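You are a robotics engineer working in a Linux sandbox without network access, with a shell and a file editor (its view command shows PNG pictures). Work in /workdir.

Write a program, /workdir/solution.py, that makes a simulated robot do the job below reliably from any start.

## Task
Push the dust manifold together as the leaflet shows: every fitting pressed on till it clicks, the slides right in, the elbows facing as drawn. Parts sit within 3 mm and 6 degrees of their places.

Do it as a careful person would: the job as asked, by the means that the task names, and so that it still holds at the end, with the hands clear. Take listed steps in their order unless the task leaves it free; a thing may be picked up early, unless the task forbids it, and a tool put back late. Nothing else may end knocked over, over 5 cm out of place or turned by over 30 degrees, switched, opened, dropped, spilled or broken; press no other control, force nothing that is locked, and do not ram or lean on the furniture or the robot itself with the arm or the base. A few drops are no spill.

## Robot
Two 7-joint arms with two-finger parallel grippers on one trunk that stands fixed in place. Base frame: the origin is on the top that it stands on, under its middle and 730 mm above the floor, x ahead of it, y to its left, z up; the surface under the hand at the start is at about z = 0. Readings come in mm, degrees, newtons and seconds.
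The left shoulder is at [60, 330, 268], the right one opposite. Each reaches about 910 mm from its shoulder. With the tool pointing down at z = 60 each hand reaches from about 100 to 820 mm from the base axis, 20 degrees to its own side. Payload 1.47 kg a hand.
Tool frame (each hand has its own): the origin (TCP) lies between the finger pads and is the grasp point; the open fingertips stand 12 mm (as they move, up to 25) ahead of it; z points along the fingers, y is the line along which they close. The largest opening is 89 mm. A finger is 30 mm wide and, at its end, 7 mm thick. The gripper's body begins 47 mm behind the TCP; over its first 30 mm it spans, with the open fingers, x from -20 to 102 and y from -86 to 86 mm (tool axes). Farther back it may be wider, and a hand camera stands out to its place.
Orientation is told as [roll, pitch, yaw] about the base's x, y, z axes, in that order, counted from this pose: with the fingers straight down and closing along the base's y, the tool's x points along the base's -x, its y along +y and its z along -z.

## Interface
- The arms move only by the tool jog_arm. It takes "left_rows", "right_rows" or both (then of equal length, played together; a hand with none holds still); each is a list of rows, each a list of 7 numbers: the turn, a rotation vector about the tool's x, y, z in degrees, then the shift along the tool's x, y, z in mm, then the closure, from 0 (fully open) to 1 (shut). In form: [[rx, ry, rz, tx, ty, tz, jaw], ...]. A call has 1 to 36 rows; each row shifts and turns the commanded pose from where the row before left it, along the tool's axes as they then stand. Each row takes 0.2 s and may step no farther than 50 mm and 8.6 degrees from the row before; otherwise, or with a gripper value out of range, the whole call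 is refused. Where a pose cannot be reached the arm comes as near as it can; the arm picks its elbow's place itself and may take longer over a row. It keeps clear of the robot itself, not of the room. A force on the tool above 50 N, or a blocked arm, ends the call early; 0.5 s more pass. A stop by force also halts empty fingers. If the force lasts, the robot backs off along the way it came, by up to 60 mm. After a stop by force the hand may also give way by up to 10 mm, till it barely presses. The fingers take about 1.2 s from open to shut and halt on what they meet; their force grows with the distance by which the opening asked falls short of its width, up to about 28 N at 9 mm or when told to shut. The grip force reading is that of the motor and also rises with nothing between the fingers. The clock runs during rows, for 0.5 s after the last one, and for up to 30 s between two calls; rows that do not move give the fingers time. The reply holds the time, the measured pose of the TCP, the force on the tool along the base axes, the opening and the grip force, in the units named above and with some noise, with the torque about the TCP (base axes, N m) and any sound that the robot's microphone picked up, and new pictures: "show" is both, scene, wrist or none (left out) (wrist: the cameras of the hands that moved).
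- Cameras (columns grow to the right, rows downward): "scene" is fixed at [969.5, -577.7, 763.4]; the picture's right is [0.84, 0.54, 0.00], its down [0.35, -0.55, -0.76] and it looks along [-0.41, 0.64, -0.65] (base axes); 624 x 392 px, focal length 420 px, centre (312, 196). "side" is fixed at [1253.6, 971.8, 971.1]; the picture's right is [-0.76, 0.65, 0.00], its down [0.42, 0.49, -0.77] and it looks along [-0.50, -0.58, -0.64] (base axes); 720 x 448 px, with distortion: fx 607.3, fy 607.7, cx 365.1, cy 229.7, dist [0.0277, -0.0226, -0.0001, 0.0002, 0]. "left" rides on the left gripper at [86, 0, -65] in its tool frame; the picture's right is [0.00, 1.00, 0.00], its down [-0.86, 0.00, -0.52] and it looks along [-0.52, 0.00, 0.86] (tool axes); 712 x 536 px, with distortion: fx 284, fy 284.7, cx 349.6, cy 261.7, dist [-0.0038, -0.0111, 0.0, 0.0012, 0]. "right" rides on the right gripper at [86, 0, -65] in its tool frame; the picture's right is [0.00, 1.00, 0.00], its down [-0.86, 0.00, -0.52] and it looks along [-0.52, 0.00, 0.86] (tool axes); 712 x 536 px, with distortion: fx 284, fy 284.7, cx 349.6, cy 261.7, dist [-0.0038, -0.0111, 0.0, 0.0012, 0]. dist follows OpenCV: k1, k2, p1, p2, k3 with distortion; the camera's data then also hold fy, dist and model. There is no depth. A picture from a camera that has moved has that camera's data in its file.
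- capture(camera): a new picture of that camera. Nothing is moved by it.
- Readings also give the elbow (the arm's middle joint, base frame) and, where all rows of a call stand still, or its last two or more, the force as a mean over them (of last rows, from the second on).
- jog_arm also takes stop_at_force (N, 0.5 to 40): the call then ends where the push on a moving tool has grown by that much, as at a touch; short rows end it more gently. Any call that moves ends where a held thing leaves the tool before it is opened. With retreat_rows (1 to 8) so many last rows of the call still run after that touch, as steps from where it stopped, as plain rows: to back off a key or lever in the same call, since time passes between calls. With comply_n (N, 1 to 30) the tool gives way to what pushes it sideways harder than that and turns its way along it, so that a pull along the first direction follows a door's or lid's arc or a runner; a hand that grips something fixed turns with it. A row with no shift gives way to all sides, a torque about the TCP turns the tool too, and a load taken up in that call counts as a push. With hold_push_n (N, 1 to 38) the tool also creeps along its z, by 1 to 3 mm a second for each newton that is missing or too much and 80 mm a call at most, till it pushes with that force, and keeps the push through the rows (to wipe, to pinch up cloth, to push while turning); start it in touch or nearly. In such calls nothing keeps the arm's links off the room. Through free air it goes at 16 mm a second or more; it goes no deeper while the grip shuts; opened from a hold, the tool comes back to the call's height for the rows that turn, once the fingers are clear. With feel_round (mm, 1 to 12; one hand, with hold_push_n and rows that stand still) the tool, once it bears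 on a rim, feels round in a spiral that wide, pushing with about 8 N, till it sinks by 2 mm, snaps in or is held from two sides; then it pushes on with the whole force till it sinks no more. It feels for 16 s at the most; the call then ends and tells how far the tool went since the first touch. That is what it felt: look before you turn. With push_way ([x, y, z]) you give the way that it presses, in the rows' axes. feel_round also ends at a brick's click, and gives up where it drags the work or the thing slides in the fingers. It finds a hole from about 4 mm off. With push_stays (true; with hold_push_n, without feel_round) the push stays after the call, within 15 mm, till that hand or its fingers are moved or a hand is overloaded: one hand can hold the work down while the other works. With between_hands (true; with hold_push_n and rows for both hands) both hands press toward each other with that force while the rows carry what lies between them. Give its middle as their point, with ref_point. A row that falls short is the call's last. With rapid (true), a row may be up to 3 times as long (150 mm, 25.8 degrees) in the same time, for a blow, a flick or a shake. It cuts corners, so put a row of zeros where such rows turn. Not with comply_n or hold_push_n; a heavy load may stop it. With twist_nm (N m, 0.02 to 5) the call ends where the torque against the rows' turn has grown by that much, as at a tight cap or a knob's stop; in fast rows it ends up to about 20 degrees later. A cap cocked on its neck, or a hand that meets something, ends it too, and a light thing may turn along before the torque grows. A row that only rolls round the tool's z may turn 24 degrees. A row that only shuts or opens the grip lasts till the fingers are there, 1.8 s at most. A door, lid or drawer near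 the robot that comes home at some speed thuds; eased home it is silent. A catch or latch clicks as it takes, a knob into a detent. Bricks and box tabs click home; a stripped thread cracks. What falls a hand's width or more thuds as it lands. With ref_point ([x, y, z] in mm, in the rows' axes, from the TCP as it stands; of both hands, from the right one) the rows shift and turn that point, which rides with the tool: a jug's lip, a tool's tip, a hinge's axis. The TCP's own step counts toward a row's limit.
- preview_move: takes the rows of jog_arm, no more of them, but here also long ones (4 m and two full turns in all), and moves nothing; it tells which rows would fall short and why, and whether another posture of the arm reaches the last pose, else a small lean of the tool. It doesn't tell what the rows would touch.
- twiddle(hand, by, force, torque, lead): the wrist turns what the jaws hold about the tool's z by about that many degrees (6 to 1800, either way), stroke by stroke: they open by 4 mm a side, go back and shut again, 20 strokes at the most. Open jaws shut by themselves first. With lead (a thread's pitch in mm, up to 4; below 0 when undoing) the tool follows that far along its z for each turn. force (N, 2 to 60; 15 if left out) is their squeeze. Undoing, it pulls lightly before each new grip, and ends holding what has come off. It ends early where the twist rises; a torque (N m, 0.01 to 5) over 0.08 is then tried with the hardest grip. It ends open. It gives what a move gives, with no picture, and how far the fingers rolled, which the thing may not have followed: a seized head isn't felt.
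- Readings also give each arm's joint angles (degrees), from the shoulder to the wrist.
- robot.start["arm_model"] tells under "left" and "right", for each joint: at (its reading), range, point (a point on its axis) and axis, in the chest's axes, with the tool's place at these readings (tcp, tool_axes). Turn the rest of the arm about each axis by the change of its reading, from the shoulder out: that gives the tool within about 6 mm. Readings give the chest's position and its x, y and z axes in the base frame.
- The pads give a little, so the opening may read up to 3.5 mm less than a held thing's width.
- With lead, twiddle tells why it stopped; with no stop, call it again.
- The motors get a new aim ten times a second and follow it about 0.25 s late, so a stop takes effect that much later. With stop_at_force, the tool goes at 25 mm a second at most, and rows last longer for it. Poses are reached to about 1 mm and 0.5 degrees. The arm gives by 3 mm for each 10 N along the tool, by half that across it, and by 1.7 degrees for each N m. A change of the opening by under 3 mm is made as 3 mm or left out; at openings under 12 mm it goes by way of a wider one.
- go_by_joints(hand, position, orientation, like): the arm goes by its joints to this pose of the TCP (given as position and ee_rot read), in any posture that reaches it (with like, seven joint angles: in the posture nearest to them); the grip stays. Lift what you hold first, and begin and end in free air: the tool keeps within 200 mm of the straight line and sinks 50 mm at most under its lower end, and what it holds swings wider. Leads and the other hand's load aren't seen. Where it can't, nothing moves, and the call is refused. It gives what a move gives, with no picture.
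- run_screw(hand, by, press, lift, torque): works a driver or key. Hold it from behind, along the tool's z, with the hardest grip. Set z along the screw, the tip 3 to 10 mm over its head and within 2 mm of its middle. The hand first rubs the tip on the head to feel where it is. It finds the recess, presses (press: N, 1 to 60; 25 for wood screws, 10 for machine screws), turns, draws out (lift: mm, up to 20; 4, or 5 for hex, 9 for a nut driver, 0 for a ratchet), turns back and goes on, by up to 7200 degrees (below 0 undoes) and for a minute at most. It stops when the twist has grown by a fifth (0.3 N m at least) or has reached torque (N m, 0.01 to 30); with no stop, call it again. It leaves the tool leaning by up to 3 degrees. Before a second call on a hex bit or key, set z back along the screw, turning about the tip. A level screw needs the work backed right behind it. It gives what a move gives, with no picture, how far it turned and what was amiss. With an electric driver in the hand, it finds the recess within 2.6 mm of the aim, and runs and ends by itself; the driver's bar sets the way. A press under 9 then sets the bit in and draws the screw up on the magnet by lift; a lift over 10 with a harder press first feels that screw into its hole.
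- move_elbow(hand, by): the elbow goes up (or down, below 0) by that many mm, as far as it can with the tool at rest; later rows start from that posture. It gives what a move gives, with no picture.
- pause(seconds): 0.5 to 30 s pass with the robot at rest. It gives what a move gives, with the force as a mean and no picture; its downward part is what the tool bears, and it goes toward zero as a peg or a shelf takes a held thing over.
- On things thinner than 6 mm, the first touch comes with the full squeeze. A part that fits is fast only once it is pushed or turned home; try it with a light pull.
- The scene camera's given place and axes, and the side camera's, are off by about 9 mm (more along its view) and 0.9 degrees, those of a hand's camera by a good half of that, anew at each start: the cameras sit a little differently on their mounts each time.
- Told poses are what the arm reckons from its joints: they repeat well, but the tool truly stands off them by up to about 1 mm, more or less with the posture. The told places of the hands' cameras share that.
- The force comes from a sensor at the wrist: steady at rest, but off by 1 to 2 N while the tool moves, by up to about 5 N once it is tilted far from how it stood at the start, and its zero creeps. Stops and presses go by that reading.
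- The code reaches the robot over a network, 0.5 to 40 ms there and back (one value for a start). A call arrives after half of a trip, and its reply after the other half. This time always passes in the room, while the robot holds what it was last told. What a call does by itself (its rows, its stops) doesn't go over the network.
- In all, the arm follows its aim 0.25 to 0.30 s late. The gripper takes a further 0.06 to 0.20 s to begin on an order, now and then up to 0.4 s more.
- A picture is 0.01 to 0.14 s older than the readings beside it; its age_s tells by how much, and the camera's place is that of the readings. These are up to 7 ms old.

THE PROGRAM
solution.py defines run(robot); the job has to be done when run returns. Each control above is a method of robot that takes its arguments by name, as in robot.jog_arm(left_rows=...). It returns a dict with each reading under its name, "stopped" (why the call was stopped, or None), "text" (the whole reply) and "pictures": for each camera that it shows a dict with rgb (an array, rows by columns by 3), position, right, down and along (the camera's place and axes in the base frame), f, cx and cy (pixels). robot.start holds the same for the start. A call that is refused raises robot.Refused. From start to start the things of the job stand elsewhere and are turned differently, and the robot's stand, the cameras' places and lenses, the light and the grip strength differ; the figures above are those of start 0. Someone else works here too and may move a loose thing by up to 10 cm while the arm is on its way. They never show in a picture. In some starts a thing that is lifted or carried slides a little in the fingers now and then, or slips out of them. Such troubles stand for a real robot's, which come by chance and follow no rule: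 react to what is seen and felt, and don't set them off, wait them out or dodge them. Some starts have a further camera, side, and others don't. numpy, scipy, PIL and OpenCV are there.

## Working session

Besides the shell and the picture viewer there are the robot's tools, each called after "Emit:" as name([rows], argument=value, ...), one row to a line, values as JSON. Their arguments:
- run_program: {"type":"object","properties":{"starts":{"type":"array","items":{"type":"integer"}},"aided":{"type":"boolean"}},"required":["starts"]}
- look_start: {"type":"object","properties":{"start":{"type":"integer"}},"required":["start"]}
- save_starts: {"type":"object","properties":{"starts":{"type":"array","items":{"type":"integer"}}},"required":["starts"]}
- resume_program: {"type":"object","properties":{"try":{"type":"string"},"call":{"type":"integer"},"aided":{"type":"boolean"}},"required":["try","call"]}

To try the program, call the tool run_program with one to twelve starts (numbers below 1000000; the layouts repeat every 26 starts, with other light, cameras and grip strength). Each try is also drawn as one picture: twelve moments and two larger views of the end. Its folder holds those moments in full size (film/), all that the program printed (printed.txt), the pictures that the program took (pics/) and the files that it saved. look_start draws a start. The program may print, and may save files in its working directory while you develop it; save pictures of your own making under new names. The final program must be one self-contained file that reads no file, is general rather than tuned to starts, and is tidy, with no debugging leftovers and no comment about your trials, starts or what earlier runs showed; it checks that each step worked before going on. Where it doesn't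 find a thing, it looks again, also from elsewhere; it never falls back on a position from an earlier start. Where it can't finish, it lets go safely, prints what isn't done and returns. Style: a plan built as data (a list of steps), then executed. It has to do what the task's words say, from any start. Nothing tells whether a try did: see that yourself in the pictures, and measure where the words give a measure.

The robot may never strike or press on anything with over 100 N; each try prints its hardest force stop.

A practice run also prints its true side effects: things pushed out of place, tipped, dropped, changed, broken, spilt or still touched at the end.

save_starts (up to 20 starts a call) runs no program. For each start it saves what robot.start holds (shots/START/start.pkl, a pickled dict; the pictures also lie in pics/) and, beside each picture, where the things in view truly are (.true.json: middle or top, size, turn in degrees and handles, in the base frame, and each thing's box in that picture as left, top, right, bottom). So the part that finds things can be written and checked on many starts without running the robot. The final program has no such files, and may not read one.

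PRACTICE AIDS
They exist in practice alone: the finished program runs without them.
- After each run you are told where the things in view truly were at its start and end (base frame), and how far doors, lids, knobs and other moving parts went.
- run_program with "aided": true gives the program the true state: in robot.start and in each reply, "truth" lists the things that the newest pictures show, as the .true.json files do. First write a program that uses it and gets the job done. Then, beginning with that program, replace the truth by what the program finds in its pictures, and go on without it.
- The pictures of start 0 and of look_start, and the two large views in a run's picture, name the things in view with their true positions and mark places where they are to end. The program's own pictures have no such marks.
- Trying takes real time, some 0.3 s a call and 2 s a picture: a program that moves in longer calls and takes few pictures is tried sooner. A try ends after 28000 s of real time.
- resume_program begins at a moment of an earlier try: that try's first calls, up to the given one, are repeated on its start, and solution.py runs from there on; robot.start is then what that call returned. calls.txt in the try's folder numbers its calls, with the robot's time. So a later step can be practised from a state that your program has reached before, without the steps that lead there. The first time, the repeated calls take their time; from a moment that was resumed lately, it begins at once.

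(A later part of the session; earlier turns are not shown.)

View /workdir/v/a.png

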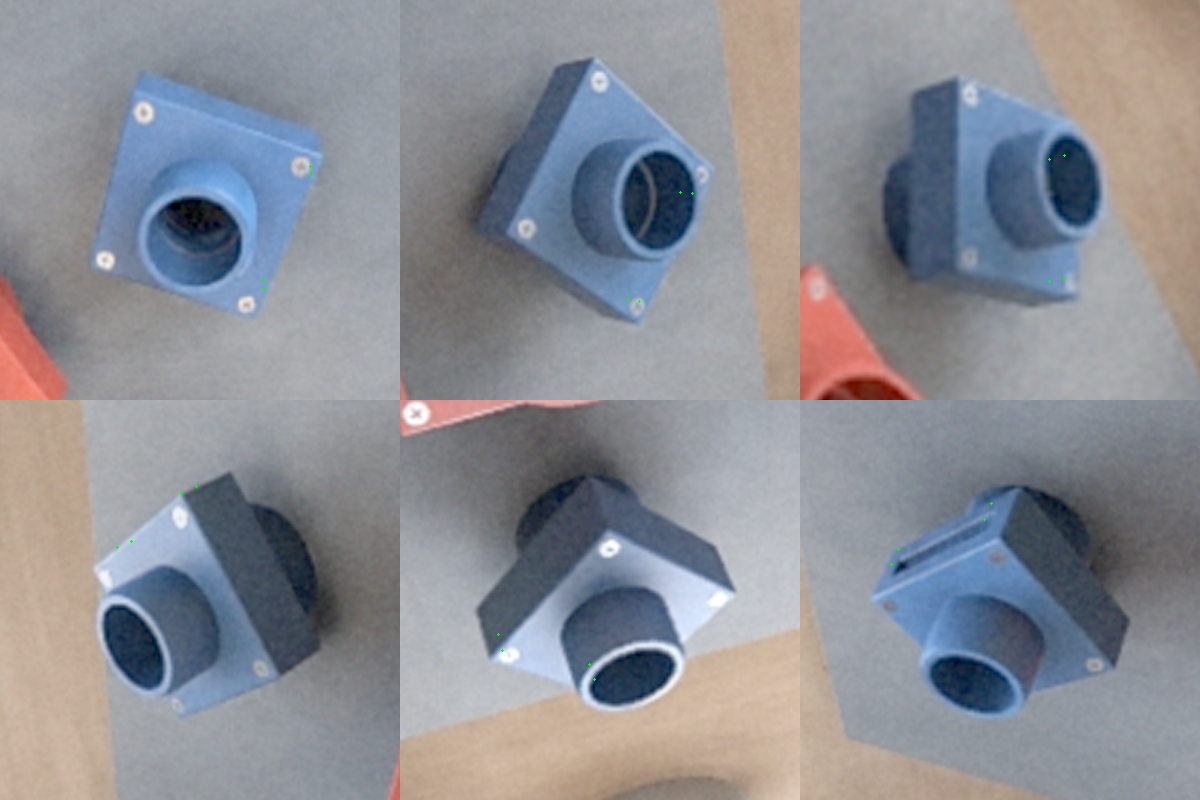

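```bash
cd /workdir && wc -l src/*.py && cat build.sh dev_head.py && cat src/a_geometry.py src/b_shapes.py
```

```text
   105 src/a_geometry.py
   196 src/b_shapes.py
   172 src/c_things.py
   182 src/d_body.py
   309 src/e_arm.py
   238 src/f_vision.py
   106 src/g_find.py
   317 src/h_bench.py
   302 src/i_plan.py
   373 src/j_job.py
  2300 total
#!/bin/sh
cd /workdir
if [ "$1" = final ]; then cat src/*.py > solution.py; else cat src/*.py dev_head.py $@ > solution.py; fi
python -c "import ast;ast.parse(open('solution.py').read())" && wc -l solution.py


# ================= development tracing (not part of the final program)
import builtins, pickle, time, traceback
_f = open("log.txt", "w"); _p = open("states.pkl", "wb"); _G = dict(depth=0, pics=0, calls=0, truth={}, bench=None, fits=[], stack=[], fitter=None)
def print(*a): builtins.print(*a, file=_f, flush=True)
def note(*a): print('  ' * _G['depth'], *a)
np.set_printoptions(precision=1, suppress=True, linewidth=200)
_call = Rig.call
CAP = 2400
class Overtime(BaseException): pass
def _logged(self, control, **k):
    if self.reading['t'] > CAP: raise Overtime()
    try:
        r = _call(self, control, **k)
    except Halt as e:
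        note('REFUSED', control, e); raise
    _G['calls'] += 1
    R = self.reading; side = k.get('hand') or ('left' if 'left_rows' in k else 'right')
    extra = [l for l in R['text'].split('\n') if not l.startswith(('left_', 'right_', 'chest', 't:', 'left joints', 'right joints'))]
    note('. #%d %.0fs' % (_G['calls'], R['t']), control[:3], side[0], R[side + '_position'], 'F', R[side + '_wrist_force'], 'w', R[side + '_opening'], ' '.join('%s=%s' % (a[:4], b) for a, b in k.items() if a in ('stop_at_force', 'hold_push_n', 'feel_round', 'comply_n')),
          ('dq %.0f' % abs(np.array(k['like']) - R[side + '_joint angles']).max()) if 'like' in k else '', ('STOP ' + str(r)) if r else '', *extra)
    return r
Rig.call = _logged
def _state():
    b = _G['bench']; f = _G['fitter']
    return dict(poses={t.name: t.pose for t in [b.chamber, b.leaflet, *b.pegs, *b.parts.values()]}, boards=[x.pose for x in b.boards], fitted={p.name: p.sits for p in b.parts.values() if p.fitted},
                cams={a.side: (a.camera.mount, a.camera.cast) for a in b.rig.arms}, arms={a.side: (a.aim, a.jaw, a.parked) for a in b.rig.arms}, reading={k: v for k, v in b.rig.reading.items() if k not in ('pictures', 'truth')},
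                stack=list(_G['stack']), calls=_G['calls'], part=f.part.name if f else _G.get('sought'), grasp=f and f.grasp, holder=f and f.holder and f.holder.side)
def _look(rig, cam):
    r = rig.robot.capture(camera=cam.name); _G['calls'] += 1; _G['pics'] += 1
    for t in r.get('truth', []): _G['truth'][t['name']] = t
    pic = r['pictures'][cam.name]
    pickle.dump(dict(_state(), kind='pic', n=_G['pics'], side=cam.name, pic={k: v for k, v in pic.items() if k != 'rgb'}, truth=r.get('truth')), _p); _p.flush()
    note('. #%d PIC %d %s' % (_G['calls'], _G['pics'], cam.name))
    return View(pic, cam, np.vstack([mast_balls()] + [arm.outline() for arm in rig.arms]))
Rig.look = _look
def _tname(p):
    return {'cap': 'green blanking cap', 'adaptor': 'vacuum hose adaptor', 'gate': p.colour + ' blast gate', 'slide': p.colour + ' gate slide', 'riser': p.name + ' pipe', 'elbow': p.name.replace('elbow', 'pipe elbow')}[p.kind]
def _vs(p):
    t = _G['truth'].get(_tname(p))
    if not t or p.pose is None: return ''
    return 'err %s tilt %.1f/%s yaw %.1f/%s' % (p.middle - t['centre'], angle_between(p.pose[:3, 2], Z), t['tilt'], azimuth_of(p.pose[:3, 0]), t['yaw'])
_best_fits = best_fits
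def best_fits(*a):
    r = _best_fits(*a); _G['fits'].append(r[0][0] if r else 0); return r
_shade = slot_shade
def slot_shade(*a):
    r = _shade(*a); r[0] > 4 and _G['fits'].append(round(r[0]) + min(r[1], .99)); return r
def _trace(cls, name, after=None):
    fn = getattr(cls, name)
    def w(self, *a, **k):
        if cls is Fitter: _G['fitter'] = self
        if name == 'confirm': _G['fitter'] = None; _G['sought'] = a[0].name
        if cls is Job: _G['bench'] = self.bench
        label = name + ''.join(' ' + str(getattr(x, 'part', '') or getattr(x, 'name', '')) for x in a[:1])
        if name == 'fit' and cls is Job: pickle.dump(dict(_state(), kind='step', step=a[0].part), _p); _p.flush()
        note('>', label); _G['depth'] += 1; _G['stack'].append(name); n = len(_G['fits']); t = time.process_time()
        old = getattr(self, 'grasp', None)
        try:
            r = fn(self, *a, **k)
            note('<', name, ' '.join('%.2f' % x for x in _G['fits'][n:][-8:]) if after else '', after(self, a, r, old) if after else '', 'cpu %.0f' % (time.process_time() - t) if time.process_time() - t > 3 else '') if after or time.process_time() - t > 3 else None
            return r
        except Halt as e:
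            if not getattr(e, 'told', 0): note('!! HALT', name, e, ' '.join('%.2f' % x for x in _G['fits'][n:][-8:])); e.told = 1
            raise
        finally: _G['depth'] -= 1; _G['stack'].pop()
    setattr(cls, name, w)
def _delta(a, b):
    c = inverse(a) @ b; return '%s %s' % (c[:3, 3], rotvec_of(c[:3, :3]))
_trace(Job, 'survey', lambda s, a, r, o: ''.join('\n      %s %s' % (p.name, 'MISSING' if p.pose is None else _vs(p)) for p in s.bench.parts.values()))
_trace(Job, 'fit'); _trace(Job, 'stand_clear')
_trace(Bench, 'confirm', lambda s, a, r, o: '%s %s' % (bool(r), _vs(a[0]))); _trace(Bench, 'find_slot', lambda s, a, r, o: '%s %s' % (r, _vs(a[0]))); _trace(Bench, 'tour')
_trace(Planner, 'next_move', lambda s, a, m, o: ('%.1f ' % m.cost + ('' if m.seats else 'REST ') + ' '.join('%s%.0f/%.0f' % (h.arm.side[0], s.grips.widths[h.grip], angle_between(h.tool[:3, 2], -Z)) for h in m.holds)) if m else 'NONE')
for _n in 'pick_up hand_over set_down seat press_on slide_in press_home let_go make_room'.split(): _trace(Fitter, _n)
_trace(Fitter, 'sighting', lambda s, a, r, o: _delta(a[1], r))
_trace(Fitter, 'check_grasp', lambda s, a, r, o: _delta(o, s.grasp) + ' ' + _vs(s.held))
_trace(Bench, 'manifold_in', lambda s, a, r, o: 'seat %s tilt %.1f' % ((s.seat_of(a[1], r) - s.seat_of(a[1]))[:3, 3], angle_between(r.pose[:3, 2], Z)))
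_trace(Fitter, 'inspect', lambda s, a, r, o: '%.1f mm %.1f deg ' % r + _vs(s.part))
_trace(Fitter, 'call_helper', lambda s, a, r, o: r and 'angle %.0f' % angle_between(carry(r.tool, HAND_CAMERA[:3, 3]) - s.held.middle, carry(s.holder.tool, HAND_CAMERA[:3, 3]) - s.held.middle))
_run = run
RESUME = None
def run(robot):
    t = time.time()
    try:
        pickle.dump(dict(kind='start', start={k: v for k, v in robot.start.items() if k != 'pictures'}), _p)
        for x in robot.start.get('truth', []): _G['truth'][x['name']] = x
        _run(robot)
    except BaseException:
        print(traceback.format_exc()); builtins.print('CRASH', traceback.format_exc()[-300:])
    print('real %.0f cpu %.0f calls %d pics %d' % (time.time() - t, time.process_time(), _G['calls'], _G['pics']))
"""Assembles the dust manifold.

Lengths are in mm and angles in degrees; a pose is a 4 x 4 matrix. Every part has its origin in the
middle of its underside and z up as it sits in the finished manifold. The chamber's front, with the
labels, is its -y side.
"""
from collections import Counter
from contextlib import suppress
from copy import copy
from dataclasses import dataclass, field, replace
from functools import cache, cached_property
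from itertools import combinations, combinations_with_replacement, groupby, product

import cv2
import numpy as np
from scipy.sparse.csgraph import dijkstra
from scipy.spatial import ConvexHull, cKDTree
from scipy.spatial.distance import cdist
from scipy.spatial.transform import Rotation

X, Y, Z = np.eye(3)


# ---------------------------------------------------------------- poses

def unit(v):
    v = np.asarray(v, float)
    return v / np.maximum(np.linalg.norm(v, axis=-1, keepdims=True), 1e-9)


def turn(rotvec):
    return Rotation.from_rotvec(rotvec, degrees=True).as_matrix()


def rotvec_of(rotation):
    return Rotation.from_matrix(rotation).as_rotvec(degrees=True)


def pose(place=(0, 0, 0), rotation=np.eye(3)):
    """One pose, or a stack of them from stacks of places and rotations."""
    place, rotation = np.asarray(place, float), np.asarray(rotation, float)
    out = np.zeros(np.broadcast_shapes(place.shape[:-1], rotation.shape[:-2]) + (4, 4))
    out[..., :3, :3], out[..., :3, 3], out[..., 3, 3] = rotation, place, 1
    return out


def inverse(frame):
    back = np.swapaxes(frame[..., :3, :3], -1, -2)
    return pose(-(back @ frame[..., :3, 3:])[..., 0], back)


def carry(frame, points):
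    """Points given in a frame (or in each of a stack of frames), as seen from outside it."""
    points = np.asarray(points, float)
    if points.ndim == 1:
        return frame[..., :3, :3] @ points + frame[..., :3, 3]
    return points @ np.swapaxes(frame[..., :3, :3], -1, -2) + frame[..., None, :3, 3]


def shifted(frame, by):
    return pose(by) @ frame


def turned_about(point, rotvec):
    rotation = turn(rotvec)
    return pose(point - rotation @ point, rotation)


def swing(source, target):
    """The shortest rotation that takes one direction to another."""
    axis = np.cross(source, target)
    angle = np.degrees(np.arctan2(np.linalg.norm(axis), np.dot(source, target)))
    return turn(unit(axis + 1e-7 * np.cross(source, [.3, .8, .5])) * angle)


def angle_between(a, b):
    return np.degrees(np.arccos(np.clip(np.sum(unit(a) * unit(b), axis=-1), -1, 1)))


def level(azimuth):
    """The level direction at an azimuth."""
    azimuth = np.radians(azimuth)
    return np.stack([np.cos(azimuth), np.sin(azimuth), 0 * azimuth], -1)


def azimuth_of(v):
    return np.degrees(np.arctan2(v[..., 1], v[..., 0]))


def spread(count):
    """Directions spread evenly over the sphere."""
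    z = 1 - (2 * np.arange(count) + 1) / count
    return level(137.508 * np.arange(count)) * np.sqrt(1 - z * z)[:, None] + z[:, None] * Z


def between(start, end, spacing):
    """Points evenly spaced between two points, without these."""
    start, end = np.asarray(start, float), np.asarray(end, float)
    count = max(1, int(np.linalg.norm(end - start) / spacing + .47))
    return start + (end - start) * ((np.arange(count) + .5) / count)[:, None]


def evenly(rows, count):
    """So many rows taken evenly from an array."""
    return rows[((np.arange(count) + .5) * len(rows) / max(count, 1)).astype(int)]


# ---------------------------------------------------------------- shapes

SPACING = 3.0

# A paint is a range each of ln(red / green), ln(green / blue) and the mean ln of the three.
PAINTS = {
    "red": ((.66, 9), (-.2, .5), (2.6, 9)),
    "yellow": ((.08, .7), (.72, 9), (3.3, 9)),
    "blue": ((-9, -.22), (-9, -.2), (3.0, 9)),
    "green": ((-9, -.22), (.15, 9), (3.0, 9)),
    "white": ((-.13, .17), (-.12, .2), (4.85, 9)),
    "grey": ((-.2, .14), (-.2, .13), (3.2, 5.1)),
    "dark": ((-.3, .25), (-.3, .25), (0, 4.15)),
    "wood": ((.12, .38), (.2, .55), (4.8, 9)),
    "paper": ((.01, .19), (.07, .27), (4.6, 9)),
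    "peg": ((.22, .48), (.27, .62), (4.3, 9)),
}


class Tube:
    """A wall drawn as (radius, height, paint) corners and turned about z.

    With bend = (height, radius) the axis curves through a quarter turn toward +x from that height on.
    A corner's paint is that of the side which starts at it; a side without paint lies hidden.
    """
    CELL, BORDER = .125, 4

    def __init__(self, wall, place=(0, 0, 0), bend=None):
        self.frame, self.bend = pose(place), bend
        corners = np.array([corner[:2] for corner in wall], float)
        self.foot = corners[:, 1].min() - self.BORDER
        size = (corners.max(0) + self.BORDER - [0, self.foot]) / self.CELL
        filled = np.zeros(size[::-1].astype(int), np.uint8)
        cv2.fillPoly(filled, [np.round((corners - [0, self.foot]) / self.CELL).astype(np.int32)], 1)
        self.solid = cv2.distanceTransform(filled, cv2.DIST_L2, 5) * self.CELL > .3
        self.creases, self.skin, self.bands = [], [], []
        for (*corner, paint), after, before in zip(wall, np.roll(corners, -1, 0), wall[-1:] + wall[:-1]):
            if corner[0] > 0 and (paint or before[2]):
                points, out, axis = self.ring(*corner)
                self.creases.append((points, np.cross(axis, out)))
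            wider, higher = unit(after - corner)
            for radius, height in between(corner, after, SPACING) if paint else []:
                points, out, axis = self.ring(radius, height)
                self.skin.append((points, higher * out - wider * axis, paint))
                if higher > .5:
                    self.bands.append([*self.axis_at(height)[0], *axis, radius, -wider / higher])
        points = np.vstack([patch[0] for patch in self.skin + self.creases])
        self.low, self.high = points.min(0), points.max(0)

    def axis_at(self, height):
        if self.bend is None or height <= self.bend[0]:
            return height * Z, Z
        start, radius = self.bend
        angle = min((height - start) / radius, np.pi / 2)
        axis = np.sin(angle) * X + np.cos(angle) * Z
        centre = radius * (1 - np.cos(angle)) * X + (start + radius * np.sin(angle)) * Z
        return centre + (height - start - radius * angle) * axis, axis

    def ring(self, radius, height):
        centre, axis = self.axis_at(height)
        count = max(3, int(2 * np.pi * radius / SPACING))
        flat = level((np.arange(count) + height % 1) * 360 / count)
        out = flat[:, :1] * np.cross(Y, axis) + flat[:, 1:2] * Y
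        return centre + radius * out, out, axis

    def inside(self, points):
        x, y, z = np.moveaxis(points, -1, 0)
        if self.bend is not None:
            start, radius = self.bend
            x, z = x - radius, z - start
            angle = np.clip(np.arctan2(z + x, z - x) + np.pi / 4, 0, np.pi / 2)
            cos, sin = np.cos(angle), np.sin(angle)
            x, z = x * cos - z * sin + radius, x * sin + z * cos + start + radius * angle
        rows, columns = self.solid.shape
        row = np.clip((z - self.foot) / self.CELL + .5, 0, rows - 1).astype(np.int32)
        return self.solid[row, np.minimum(np.sqrt(x * x + y * y) / self.CELL + .5, columns - 1).astype(np.int32)]


class Block:
    """A box, perhaps with a bore along z. Lines, where given, are seen on it in place of its twelve edges."""

    def __init__(self, low, high, paint, bore=0.0, lines=None, frame=np.eye(4), spacing=SPACING):
        self.low, self.high, self.bore, self.frame = np.array(low, float), np.array(high, float), bore, frame
        self.creases, self.skin, self.bands = [], [], []
        corners = list(product(*zip(low, high)))
        if lines is None:
            lines = [(a, b) for a, b in combinations(corners, 2) if np.count_nonzero(np.subtract(a, b)) == 1]
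        for start, end in [join for line in lines for join in zip(line, line[1:])]:
            points = between(start, end, spacing)
            self.creases.append((points, np.tile(unit(np.subtract(end, start)), (len(points), 1))))
        paints = [paint] * 3 if isinstance(paint, str) else paint
        for axis, (end, sign) in product(range(3), ((self.low, -1), (self.high, 1))):
            grid = [[end[i]] if i == axis else between([low[i]], [high[i]], spacing)[:, 0] for i in range(3)]
            points = np.array(list(product(*grid)))
            points = points[np.hypot(points[:, 0], points[:, 1]) >= bore]
            self.skin.append((points, np.tile(sign * np.eye(3)[axis], (len(points), 1)), paints[axis]))

    def inside(self, points):
        hit = points[..., 0] ** 2 + points[..., 1] ** 2 > (self.bore + .3) ** 2 if self.bore else True
        for i in range(3):
            hit = hit & (points[..., i] > self.low[i] + .3) & (points[..., i] < self.high[i] - .3)
        return hit


class Shape:
    """Solid pieces joined into one thing, with the edges and the painted skin that a camera can see."""
    SIGHTS = spread(150)
    SKETCH_EDGES, SKETCH_SKIN = 48, 20

    def __init__(self, *pieces):
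        self.pieces = [(piece, inverse(piece.frame)) for piece in pieces]

        def gathered(name):
            pairs = [(carry(piece.frame, patch[0]), patch[1] @ piece.frame[:3, :3].T)
                     for piece in pieces for patch in getattr(piece, name)]
            return [np.vstack(column) for column in zip(*pairs)]

        self.creases, self.tangents = gathered("creases")
        self.bands = np.array([[*carry(piece.frame, band[:3]), *piece.frame[:3, :3] @ band[3:6], *band[6:]]
                               for piece in pieces for band in piece.bands]).reshape(-1, 8)
        points, normals = gathered("skin")
        paints = np.concatenate([np.full(len(patch[0]), list(PAINTS).index(patch[2]) if patch[2] in PAINTS else -1)
                                 for piece in pieces for patch in piece.skin])
        bare = ~np.any([piece.inside(carry(local, points + .9 * normals)) for piece, local in self.pieces], 0)
        self.points, self.normals, self.paints = points[bare], normals[bare], paints[bare]
        self.cloud = np.vstack([self.points, self.creases])
        self.low, self.high = self.cloud.min(0), self.cloud.max(0)
        self.middle = (self.low + self.high) / 2
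        self.radius = np.linalg.norm(self.cloud - self.middle, axis=1).max()
        self.hull = self.cloud[np.unique((spread(300) @ self.cloud.T).argmax(1))]
        self.sketches = {}

    @cached_property
    def tree(self):
        return cKDTree(self.cloud)

    def joined(self, other, at):
        """This shape with another fixed on it."""
        added = [copy(piece) for piece, _ in other.pieces]
        for piece in added:
            piece.frame = at @ piece.frame
        return Shape(*(piece for piece, _ in self.pieces), *added)

    def painted(self, paint):
        return self.points[self.paints == list(PAINTS).index(paint)]

    def hides(self, points, eye):
        """Whether the shape lies between each of the points and the eye."""
        hidden = np.zeros(len(points), bool)
        for piece, local in self.pieces:
            starts = carry(local, points)
            rays = unit(carry(local, eye) - starts) + 1e-9
            to_low, to_high = (piece.low + .3 - starts) / rays, (piece.high - .3 - starts) / rays
            near, far = np.maximum(np.minimum(to_low, to_high).max(1), 0), np.maximum(to_low, to_high).min(1)
            cross = (far > near) & ~hidden
            if cross.any():
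                depths = near[cross, None] + (far - near)[cross, None] * np.linspace(.1, 1, 36) ** 1.5 - .1
                hidden[cross] = piece.inside((starts[cross, None] + depths[..., None] * rays[cross, None]).astype("f")).any(1)
        return hidden

    def edges(self, eye, count):
        """Points and tangents of the creases and outlines that the eye sees, out of about so many in all."""
        centre, axis, radius, slope = np.split(self.bands, [3, 6, 7], axis=1)
        height = np.sum((eye - centre) * axis, axis=1, keepdims=True)
        toward = eye - centre - height * axis
        cos = (radius - slope * height) / np.maximum(np.linalg.norm(toward, axis=1, keepdims=True), 1e-6)
        cos = np.where(abs(cos) < .97, cos, np.nan)
        ahead, aside = cos * unit(toward), np.sqrt(1 - cos ** 2) * np.cross(axis, unit(toward))
        outs = ahead + aside, ahead - aside
        points = np.vstack([self.creases] + [centre + radius * out for out in outs])
        tangents = np.vstack([self.tangents] + [unit(axis - slope * out) for out in outs])
        chosen = np.flatnonzero(abs(np.sum(unit(eye - points) * tangents, axis=1)) < .96)
        chosen = evenly(chosen, min(count, len(chosen)))
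        chosen = chosen[~self.hides(points[chosen], eye)]
        return points[chosen], tangents[chosen]

    def skin(self, eye, count):
        """Points and paints of the skin that the eye sees, out of so many spread evenly over what faces it."""
        facing = np.sum(unit(eye - self.points) * self.normals, axis=1)
        area = np.cumsum(np.where((facing > .3) & (self.paints >= 0), facing, 1e-9))
        chosen = np.searchsorted(area, area[-1] * (np.arange(count) + .5) / count)
        chosen = chosen[~self.hides(self.points[chosen] + .3 * self.normals[chosen], eye) & (self.paints[chosen] >= 0)]
        return self.points[chosen], self.paints[chosen]

    def sketch(self, directions):
        """For each direction, a fixed number of edge points and tangents, and of skin points and paints."""
        sights, which = np.unique((directions @ self.SIGHTS.T).argmax(1), return_inverse=True)
        for sight in set(sights) - set(self.sketches):
            eye = self.middle + self.SIGHTS[sight] * (300 + 2 * self.radius)
            edges, skin = self.edges(eye, 4 * self.SKETCH_EDGES), self.skin(eye, 3 * self.SKETCH_SKIN)
            if not len(edges[0]) or not len(skin[0]):
                edges, skin = (self.creases, self.tangents), (self.points, np.maximum(self.paints, 0))
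            self.sketches[sight] = [evenly(a, self.SKETCH_EDGES) for a in edges] + [evenly(a, self.SKETCH_SKIN) for a in skin]
        return [np.stack(column)[which] for column in zip(*(self.sketches[sight] for sight in sights))]
```

```bash
cd /workdir && cat src/c_things.py src/d_body.py
```

```text
# ---------------------------------------------------------------- the things on the bench

# How strongly a fit resists each shift and turn away from the pose that it starts from.
FREE, LEVEL = (.02, .02, .02, .01, .01, .01), (.02, .02, 1e9, 1e9, 1e9, .02)
KNOWN, STEADY = (10, 10, 10, 6, 6, 6), (8, 8, 8, 120, 120, 120)

# The chamber's ports as x, y and pipe radius, and the heights at which things sit on them.
PORTS = {"red": (-100, -42, 20), "yellow": (5, -42, 16), "blue": (105, -42, 12.5),
         "cap": (-50, 52, 18), "adaptor": (60, 52, 22.5)}
DECK, FLANGE, STUB, SOCKET, PLATE_TOP, SLOT = 55, 63, 14, 15, 29, (19.6, 24.1)
RISER_LENGTHS = {"red": 84, "yellow": 69, "blue": 54}
ELBOW_FACINGS = {"red": 180, "yellow": -90, "blue": 0}
SIZES = {"red": "large", "yellow": "medium", "blue": "small"}


@dataclass(eq=False)
class Thing:
    name: str
    shape: Shape
    pose: np.ndarray = None
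    stiffness: tuple = LEVEL
    in_shadow: bool = False

    @property
    def middle(self):
        return carry(self.pose, self.shape.middle)


@dataclass(eq=False)
class Part(Thing):
    """A loose part. Its seat is its pose on its mate, or else on the chamber; sits is its pose on the chamber once it is on.

    Sides tells how many turns about z look alike, 0 for all. Its crown is where the fingertips can bear on it
    from above, its leads are other poses that it may have, and its failures are holds that came to nothing.
    """
    stiffness: tuple = FREE
    kind: str = ""
    colour: str = ""
    radius: float = 0.0
    sides: int = 1
    mate: str = ""
    seat: np.ndarray = None
    handles: tuple = ()
    crown: "Handle" = None
    leads: list = field(default_factory=list)
    failures: list = field(default_factory=list)
    sits: np.ndarray = None

    @property
    def fitted(self):
        return self.sits is not None

    @property
    def is_round(self):
        return self.sides == 0


@dataclass
class Handle:
    """A place where a part can be pinched, along any of some directions."""
    centre: tuple
    width: float
    directions: np.ndarray
    cost: float = 0.0


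def outline(half_x, half_y, z):
    return [(-half_x, -half_y, z), (half_x, -half_y, z), (half_x, half_y, z), (-half_x, half_y, z), (-half_x, -half_y, z)]


def socket(radius, paint):
    """The inside and the outside of a socket, from its floor round its lip."""
    return [(radius + 1, STUB, paint), (radius + 1.3, 0, paint), (radius + 3.35, 0, paint)]


def chamber_shape():
    box = Block((-150, -90, 0), (150, 90, DECK), ("any", "any", "wood"), lines=[outline(149.6, 89.6, DECK)])
    flange, top = FLANGE - .6, FLANGE + STUB - .2
    return Shape(box, *(Tube([(0, DECK, None), (r + 5.8, DECK, "dark"), (r + 5.8, flange, "dark"), (r - .25, flange, "white"),
                              (r - .25, top, "white"), (r - 3, top, "any"), (r - 3, flange, None), (0, flange, None)], (x, y, 0))
                        for x, y, r in PORTS.values()))


def leaflet_shape():
    lines = [[(-210, 0, 0), (210, 0, 0), (210, 0, 305), (-210, 0, 305), (-210, 0, 0)]]
    lines += [[(-201, 0, z), (201, 0, z)] for z in (145, 279)] + [[(x, 0, 9), (x, 0, 279)] for x in (-100, 0, 100)]
    return Shape(Block((-210, 0, 0), (210, 3, 305), "paper", lines=lines, frame=pose(rotation=turn(-30 * X)), spacing=6),
                 Block((-210, 0, 0), (210, 193, 2), "paper", spacing=6,
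                       lines=[[(-210, 0, 2), (-210, 193, 2), (210, 193, 2), (210, 0, 2)]]))


def board_shape():
    return Shape(Block((-125, -155, 0), (125, 155, 9), ("any", "any", "grey"), lines=[outline(125, 155, 9)]))


def pegs_shape():
    return Shape(*(Tube([(0, 9, None), (r, 9, "any"), (r, 22, "peg"), (0, 22, None)], (x, y, 0))
                   for x, y, r in ((60, 0, 14.5), (-60, -40, 10.5), (60, -100, 7))))


def cap_shape():
    return Shape(Tube([(0, STUB, "green"), *socket(17.5, "green"), (20.85, 20, "green"), (0, 20, None)]))


def adaptor_shape():
    return Shape(Tube([*socket(22, "dark"), (25.35, SOCKET, "dark"), (22, 18.6, "dark"), (17.3, 43.3, "dark"),
                       (16.4, 66, "dark"), (14.6, 66, "dark"), (14.6, 43.3, None), (19.5, STUB, None)]))


def gate_shape(r, paint):
    stub, bore, top = r - .25, r - 3.4, PLATE_TOP + STUB
    return Shape(Tube([*socket(r, paint), (r + 3.35, 14.4, None), (stub, 14.4, None), (stub, 28.8, paint), (stub, top, paint),
                       (bore, top, paint), (bore, 28.8, None), (bore, STUB, None)]),
                 Block((-r - 8, -r - 8.1, 14.4), (r + 8, r + 8.1, 28.8), paint, bore=bore))


def slide_shape(r, paint):
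    side, end = r + 2.25, r + 17.2
    edges = [[(-side, -end, 4.2), (side, -end, 4.2), (side, end - 4, 4.2), (side - 2, end, 2.6), (2 - side, end, 2.6),
              (-side, end - 4, 4.2), (-side, -end, 4.2)], [(-side, end - 4, 4.2), (side, end - 4, 4.2)]]
    return Shape(Block((-side, -end, 0), (side, end, 4.2), "any", lines=edges),
                 Block((-6.6, 1.2 - end, 4.2), (6.6, 16.3 - end, 21.5), paint))


def riser_shape(r, length, paint):
    return Shape(Tube([*socket(r, "white"), (r + 3.45, 15.4, "white"), (r + .1, 19.2, "white"), (r + .1, 22.6, paint),
                       (r + .1, 31.8, "white"), (r + .1, length + .1, "white"), (r - 2.7, length + .1, "any"),
                       (r - 2.7, 32, None), (r - 2.7, STUB, None)]))


def elbow_shape(r):
    ring = 19.1 + (r + 3) * np.pi / 2
    return Shape(Tube([*socket(r, "grey"), (r + 3.35, 15.2, "grey"), (r, 19.1, "grey"), (r, ring - .1, "dark"),
                       (r + 1.6, ring - .1, "dark"), (r + 1.6, ring + 11.9, "dark"), (r - 3, ring + 11.9, "dark"),
                       (r - 3, ring, None), (r - 3, STUB, None)], bend=(19.1, r + 3)))


def all_parts():
    """The loose parts by name."""
    def port(name):
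        return pose((*PORTS[name][:2], FLANGE))

    round_z = level(np.arange(0, 180, 15))
    parts = [Part("cap", cap_shape(), kind="cap", colour="green", sides=0, seat=port("cap"),
                  handles=[Handle(12 * Z, 42.5, [Y])], crown=Handle(20 * Z, 14, [Y])),
             Part("adaptor", adaptor_shape(), kind="adaptor", colour="dark", sides=0, seat=port("adaptor"),
                  handles=[Handle(55 * Z, 35.5, [Y]), Handle(8 * Z, 52, [Y], 1)], crown=Handle(66 * Z, 22, [Y]))]
    for colour, size in SIZES.items():
        r, length = PORTS[colour][2], RISER_LENGTHS[colour]
        gate, riser = f"{colour} gate", f"{size} riser"
        knob, mouth, bend_top = (0, -r - 8.5, 14), (r + 9, 0, r + 22), (-3, 0, 19 + np.sqrt((r + 4) * (3 * r + 2)))
        parts += [
            Part(gate, gate_shape(r, colour), kind="gate", colour=colour, radius=r, sides=4, seat=port(colour),
                 handles=[Handle(22 * Z, 2 * r + 16, [X, Y]), Handle(36 * Z, 2 * r, round_z[::2], .5)],
                 crown=Handle((PLATE_TOP + STUB) * Z, 2 * r - 11, round_z)),
            Part(f"{colour} slide", slide_shape(r, colour), kind="slide", colour=colour, radius=r,
                 mate=gate, seat=pose((0, -13, 19.7)),
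                 handles=[Handle(knob, 14, [X]), Handle(knob, 15.5, [Y], .3), Handle((0, -r - 9, 2), 2 * r + 4, [X], 3)],
                 crown=Handle((0, 2, 1), 2 * r + 48, [Y])),
            Part(riser, riser_shape(r, length, colour), kind="riser", colour=colour, radius=r, sides=0,
                 mate=gate, seat=pose(PLATE_TOP * Z),
                 handles=[Handle((length - 15) * Z, 2 * r, [Y]), Handle((length / 2 + 6) * Z, 2 * r, [Y]),
                          Handle(8 * Z, 2 * r + 7, [Y], 1.5)],
                 crown=Handle(length * Z, 2 * r - 11, [Y])),
            Part(f"{size} elbow", elbow_shape(r), kind="elbow", colour="dark", radius=r,
                 mate=riser, seat=pose((length - STUB) * Z, turn(ELBOW_FACINGS[colour] * Z)),
                 handles=[Handle(8 * Z, 2 * r + 7, round_z), Handle((5.75, 0, 19), 2 * r + 18.5, [X], .5),
                          Handle(mouth, 2 * r + 3, round_z @ turn(90 * Y), 1.6)],
                 crown=Handle(bend_top, 0, [X]))]
    return {part.name: part for part in parts}


# ---------------------------------------------------------------- the robot's body

WIDEST = 89.0
NO_BALLS = np.zeros((0, 4))
TOOL_DOWN = np.diag([-1.0, 1.0, -1.0])
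HAND_CAMERA = pose((86, 0, -65), np.array([[0, 1, 0], [-.8549, 0, -.5189], [-.5189, 0, .8549]]).T)


def balls_at(centres, radius):
    """Balls are rows of x, y, z and radius."""
    centres = np.asarray(centres, float)
    return np.concatenate([centres, np.broadcast_to(radius, centres.shape[:-1])[..., None]], -1)


def balls_in(low, high, radius):
    """Balls that fill a box and bulge a little over its faces."""
    inset = .8 * radius
    grid = [np.linspace(a + inset, b - inset, 1 + int(np.ceil((b - a - 2 * inset) / (2 * radius))))
            for a, b in zip(low, high)]
    return balls_at(list(product(*grid)), radius)


def carry_balls(frame, balls):
    return balls_at(carry(frame, balls[:, :3]), balls[:, 3])


def gap_between(these, those):
    """The least gap between two sets of balls; the first may be a stack of sets."""
    apart = cdist(these[..., :3].reshape(-1, 3), those[:, :3]) - those[:, 3]
    return (apart.min(1).reshape(these.shape[:-1]) - these[..., 3]).min(-1)


def cut_by_balls(points, eye, balls):
    """Whether one of the balls lies between each of the points and the eye."""
    offsets, lengths = balls[:, :3] - eye, np.linalg.norm(points - eye, axis=1)
    along = unit(points - eye) @ offsets.T
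    return np.any((np.sum(offsets ** 2, axis=1) - along ** 2 < balls[:, 3] ** 2) & (along > 0) & (along < lengths[:, None]), axis=1)


def fingertip(opening):
    """How far the fingertips stand ahead of the TCP."""
    return np.sqrt(55 ** 2 - (opening / 2 - 9) ** 2) - 30


PAD = np.vstack([balls_in((-15, 0, -12), (15, 7, 0), 2.2), balls_in((-15, 0, -40), (15, 7, -12), 4.38),
                 balls_in((-9, 7, -48), (9, 15, -10), 5)])
PALM = np.vstack([balls_in((-24, -53, -80), (24, 53, -48), 11), balls_in((-35, -53, -160), (35, 53, -80), 24),
                  balls_at(between((30, 0, -126), (84, 0, -90), 14), 12),
                  balls_at([(94, 0, -83), (-46, 0, -92), (-46, 0, -111), (0, 0, -175)], [25, 21, 21, 52])])


@cache
def gripper_balls(opening):
    """The gripper in the tool's frame."""
    root = np.array([0, opening / 2, fingertip(opening)])
    hinge, knuckle = root + (0, 10, -47), root + (0, 38, -79)
    links = np.vstack([between(hinge, knuckle, 8), [knuckle], between(knuckle, (0, 35, -91), 14),
                       between(hinge, (0, 20, -76), 14) + 6 * X, between(hinge, (0, 20, -76), 14) - 6 * X])
    finger = np.vstack([PAD + [*root, 0], balls_at(links, 10)])
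    return np.vstack([finger, finger * [1, -1, 1, 1], PALM])


def rough_gripper_balls(opening):
    """A few large balls that hold the gripper."""
    side, tip = opening / 2, fingertip(opening)
    half = np.array([(0, side + 5, tip - 11, 20), (0, side + 8, tip - 38, 22), (0, side + 30, tip - 75, 25),
                     (0, 28, -72, 37), (0, 25, -120, 48)])
    middle = [(94, 0, -83, 26), (60, 0, -108, 22), (-42, 0, -101, 30), (0, 0, -170, 55)]
    return np.vstack([half, half * [1, -1, 1, 1], middle])


def mast_balls():
    """The camera mast that stands between the arms."""
    return np.vstack([balls_at([(-10, 0, 20), (0, 0, 65), (-50, 0, 75), (-95, 0, 75)], 54),
                      balls_at(between((-20, 0, 100), (-190, 0, 900), 30), 36)])


class Linkage:
    """One arm's kinematics. Postures are stacks of seven joint angles."""
    COUNTS, GIRTHS, HOUSINGS = [5, 1, 2, 7, 2, 3], [55, 66, 60, 52, 50, 50], [52, 66, 66, 68, 68, 52, 52, 52, 52]

    def __init__(self, model, chest):
        self.rest, self.limits = np.array(model["at"]), np.array(model["range"]).T + [[4], [-4]]
        self.points, self.axes = carry(chest, model["point"]), unit(model["axis"]) @ chest[:3, :3].T
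        self.tool = chest @ pose(model["tcp"], Rotation.from_matrix(np.transpose(model["tool_axes"])).as_matrix())
        self.twists = np.zeros((7, 4, 4))
        self.twists[:, :3, :3] = np.cross(np.eye(3), self.axes[:, None])
        self.twists[:, :3, 3] = np.cross(self.points, self.axes)
        self.limits[1, 3] = 147
        self.shoulder = self.points[0]
        self.column = balls_at(between(self.shoulder * [1, 1, 0], self.shoulder, 30), 58)
        low, high = (-140, -45, -80, 15, -170, -60, 0), (140, 100, 80, 145, 170, 170, 0)
        self.samples = np.random.default_rng(0).uniform(low, high, (40000, 7))
        self.sample_tools = self.forward(self.samples)[0]
        self.finder = cKDTree(self.bearing(self.sample_tools))

    @staticmethod
    def bearing(tools):
        return np.hstack([tools[:, :3, 3] - 247 * tools[:, :3, 2], 200 * tools[:, :3, 2]])

    def forward(self, postures):
        """The tool's pose, and a point and the axis of each joint."""
        angles = np.radians(postures - self.rest)[..., None, None]
        turns = np.eye(4) + np.sin(angles) * self.twists + (1 - np.cos(angles)) * (self.twists @ self.twists)
        for i in range(1, 7):
            turns[..., i, :, :] = turns[..., i - 1, :, :] @ turns[..., i, :, :]
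        points = (turns[..., :3, :3] @ self.points[..., None])[..., 0] + turns[..., :3, 3]
        return turns[..., 6, :, :] @ self.tool, points, (turns[..., :3, :3] @ self.axes[..., None])[..., 0]

    def solve(self, targets, postures, rounds=14):
        """The postures near the given ones that put the tool at the targets, and which of them get there."""
        for _ in range(rounds):
            tools, points, axes = self.forward(postures)
            miss = np.hstack([(targets[..., :3, 3] - tools[:, :3, 3]) / 5,
                              rotvec_of(targets[..., :3, :3] @ np.swapaxes(tools[:, :3, :3], 1, 2))])
            rates = np.dstack([np.cross(axes, tools[:, None, :3, 3] - points) * np.radians(1 / 5), axes])
            step = (rates @ np.linalg.solve(np.swapaxes(rates, 1, 2) @ rates + 1e-3 * np.eye(6), miss[..., None]))[..., 0]
            postures = np.clip(postures + step / np.maximum(1, abs(step).max(1, keepdims=True) / 25), *self.limits)
        return postures, np.linalg.norm(miss, axis=1) < .1

    def guesses(self, targets, count):
        """For each target, so many sampled postures that come near it."""
        nearest = self.finder.query(self.bearing(targets), count)[1]
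        roll = np.swapaxes(self.sample_tools[nearest, :3, :3], -1, -2) @ targets[:, None, :3, :3]
        postures = self.samples[nearest]
        postures[..., 6] = azimuth_of(roll[..., 0]) * np.sign(self.axes[6] @ self.tool[:3, 2])
        return postures

    def strain(self, postures):
        """Grows with a twisted, stretched or nearly singular posture, and near the ends of the joints."""
        slack = np.minimum(postures - self.limits[0], self.limits[1] - postures)
        return (np.maximum(15 - slack, 0).sum(-1) / 8 + abs(postures[..., 2]) / 60 + abs(postures[..., 4]) / 120
                + np.maximum(30 - abs(postures[..., 5]), 0) / 10 + np.maximum(-20 - postures[..., 1], 0) / 10
                + np.maximum(55 - postures[..., 3], 0) / 12)

    def balls(self, postures):
        """The tool's pose, and the moving links as balls."""
        tools, points, axes = self.forward(postures)
        shoulder, upper, elbow, wrist, flange = (points[..., i, :] for i in (1, 2, 3, 5, 6))
        forearm = wrist + .75 * np.sum((elbow - wrist) * axes[..., 4, :], -1, keepdims=True) * axes[..., 4, :]
        chain = np.stack([shoulder, upper, elbow, forearm, wrist, flange - 97 * tools[..., :3, 2], flange], -2)
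        links = [balls_at(chain[..., i, :] * (1 - part) + chain[..., i + 1, :] * part, self.GIRTHS[i])
                 for i, count in enumerate(self.COUNTS) for part in np.arange(count) / count]
        inward = -81 * np.sign(self.shoulder[1]) * axes[..., 1, :]
        housings = [shoulder + inward + part * (upper - shoulder) for part in (0, .2, .4)]
        housings += [joint + aside * axes[..., i, :] for i, joint in ((3, elbow), (5, wrist), (5, .7 * wrist + .3 * forearm))
                     for aside in (-45, 45)]
        return tools, np.stack([*map(balls_at, housings, self.HOUSINGS), *links], -2)


class Obstacles:
    """Everything below a floor, and a cloud of points on the things that stand above it."""

    def __init__(self, things, floor=0.0):
        points = np.vstack([floor * Z] + [carry(thing.pose, thing.shape.cloud) for thing in things])
        self.floor, self.tree = floor, cKDTree(points[points[:, 2] >= floor], balanced_tree=False, compact_nodes=False)

    def gap(self, balls, enough=30.0):
        """The least gap to a set of balls, or to each of a stack of sets, as far as it is under enough."""
        radii = balls.reshape(-1, *balls.shape[-2:])[0, :, 3]
        gaps = np.minimum(balls[..., 2] - radii - self.floor, enough)
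        for group in (radii <= 5, (radii > 5) & (radii <= 26), radii > 26):
            if group.any():
                apart = self.tree.query(balls[..., group, :3], distance_upper_bound=radii[group].max() + enough)[0]
                gaps[..., group] = np.minimum(gaps[..., group], apart - radii[group])
        return gaps.min(-1)


@dataclass
class Room:
    """What the cameras don't make out but has to be reckoned with: the wall behind the bench, and other work that may
    stand along it beyond the ends of this job. The frame's x runs along the bench and its y toward the wall."""
    frame: np.ndarray = field(default_factory=pose)
    wall: float = np.inf
    ends: tuple = (-np.inf, np.inf)

    def gap(self, balls):
        x, y, z = np.moveaxis(carry(inverse(self.frame), balls[..., :3]), -1, 0)
        beside = np.max([np.minimum(x - self.ends[0], self.ends[1] - x), 300 - y, z - 300], 0)
        return (np.minimum(self.wall - y, beside) - balls[..., 3]).min(-1)
```

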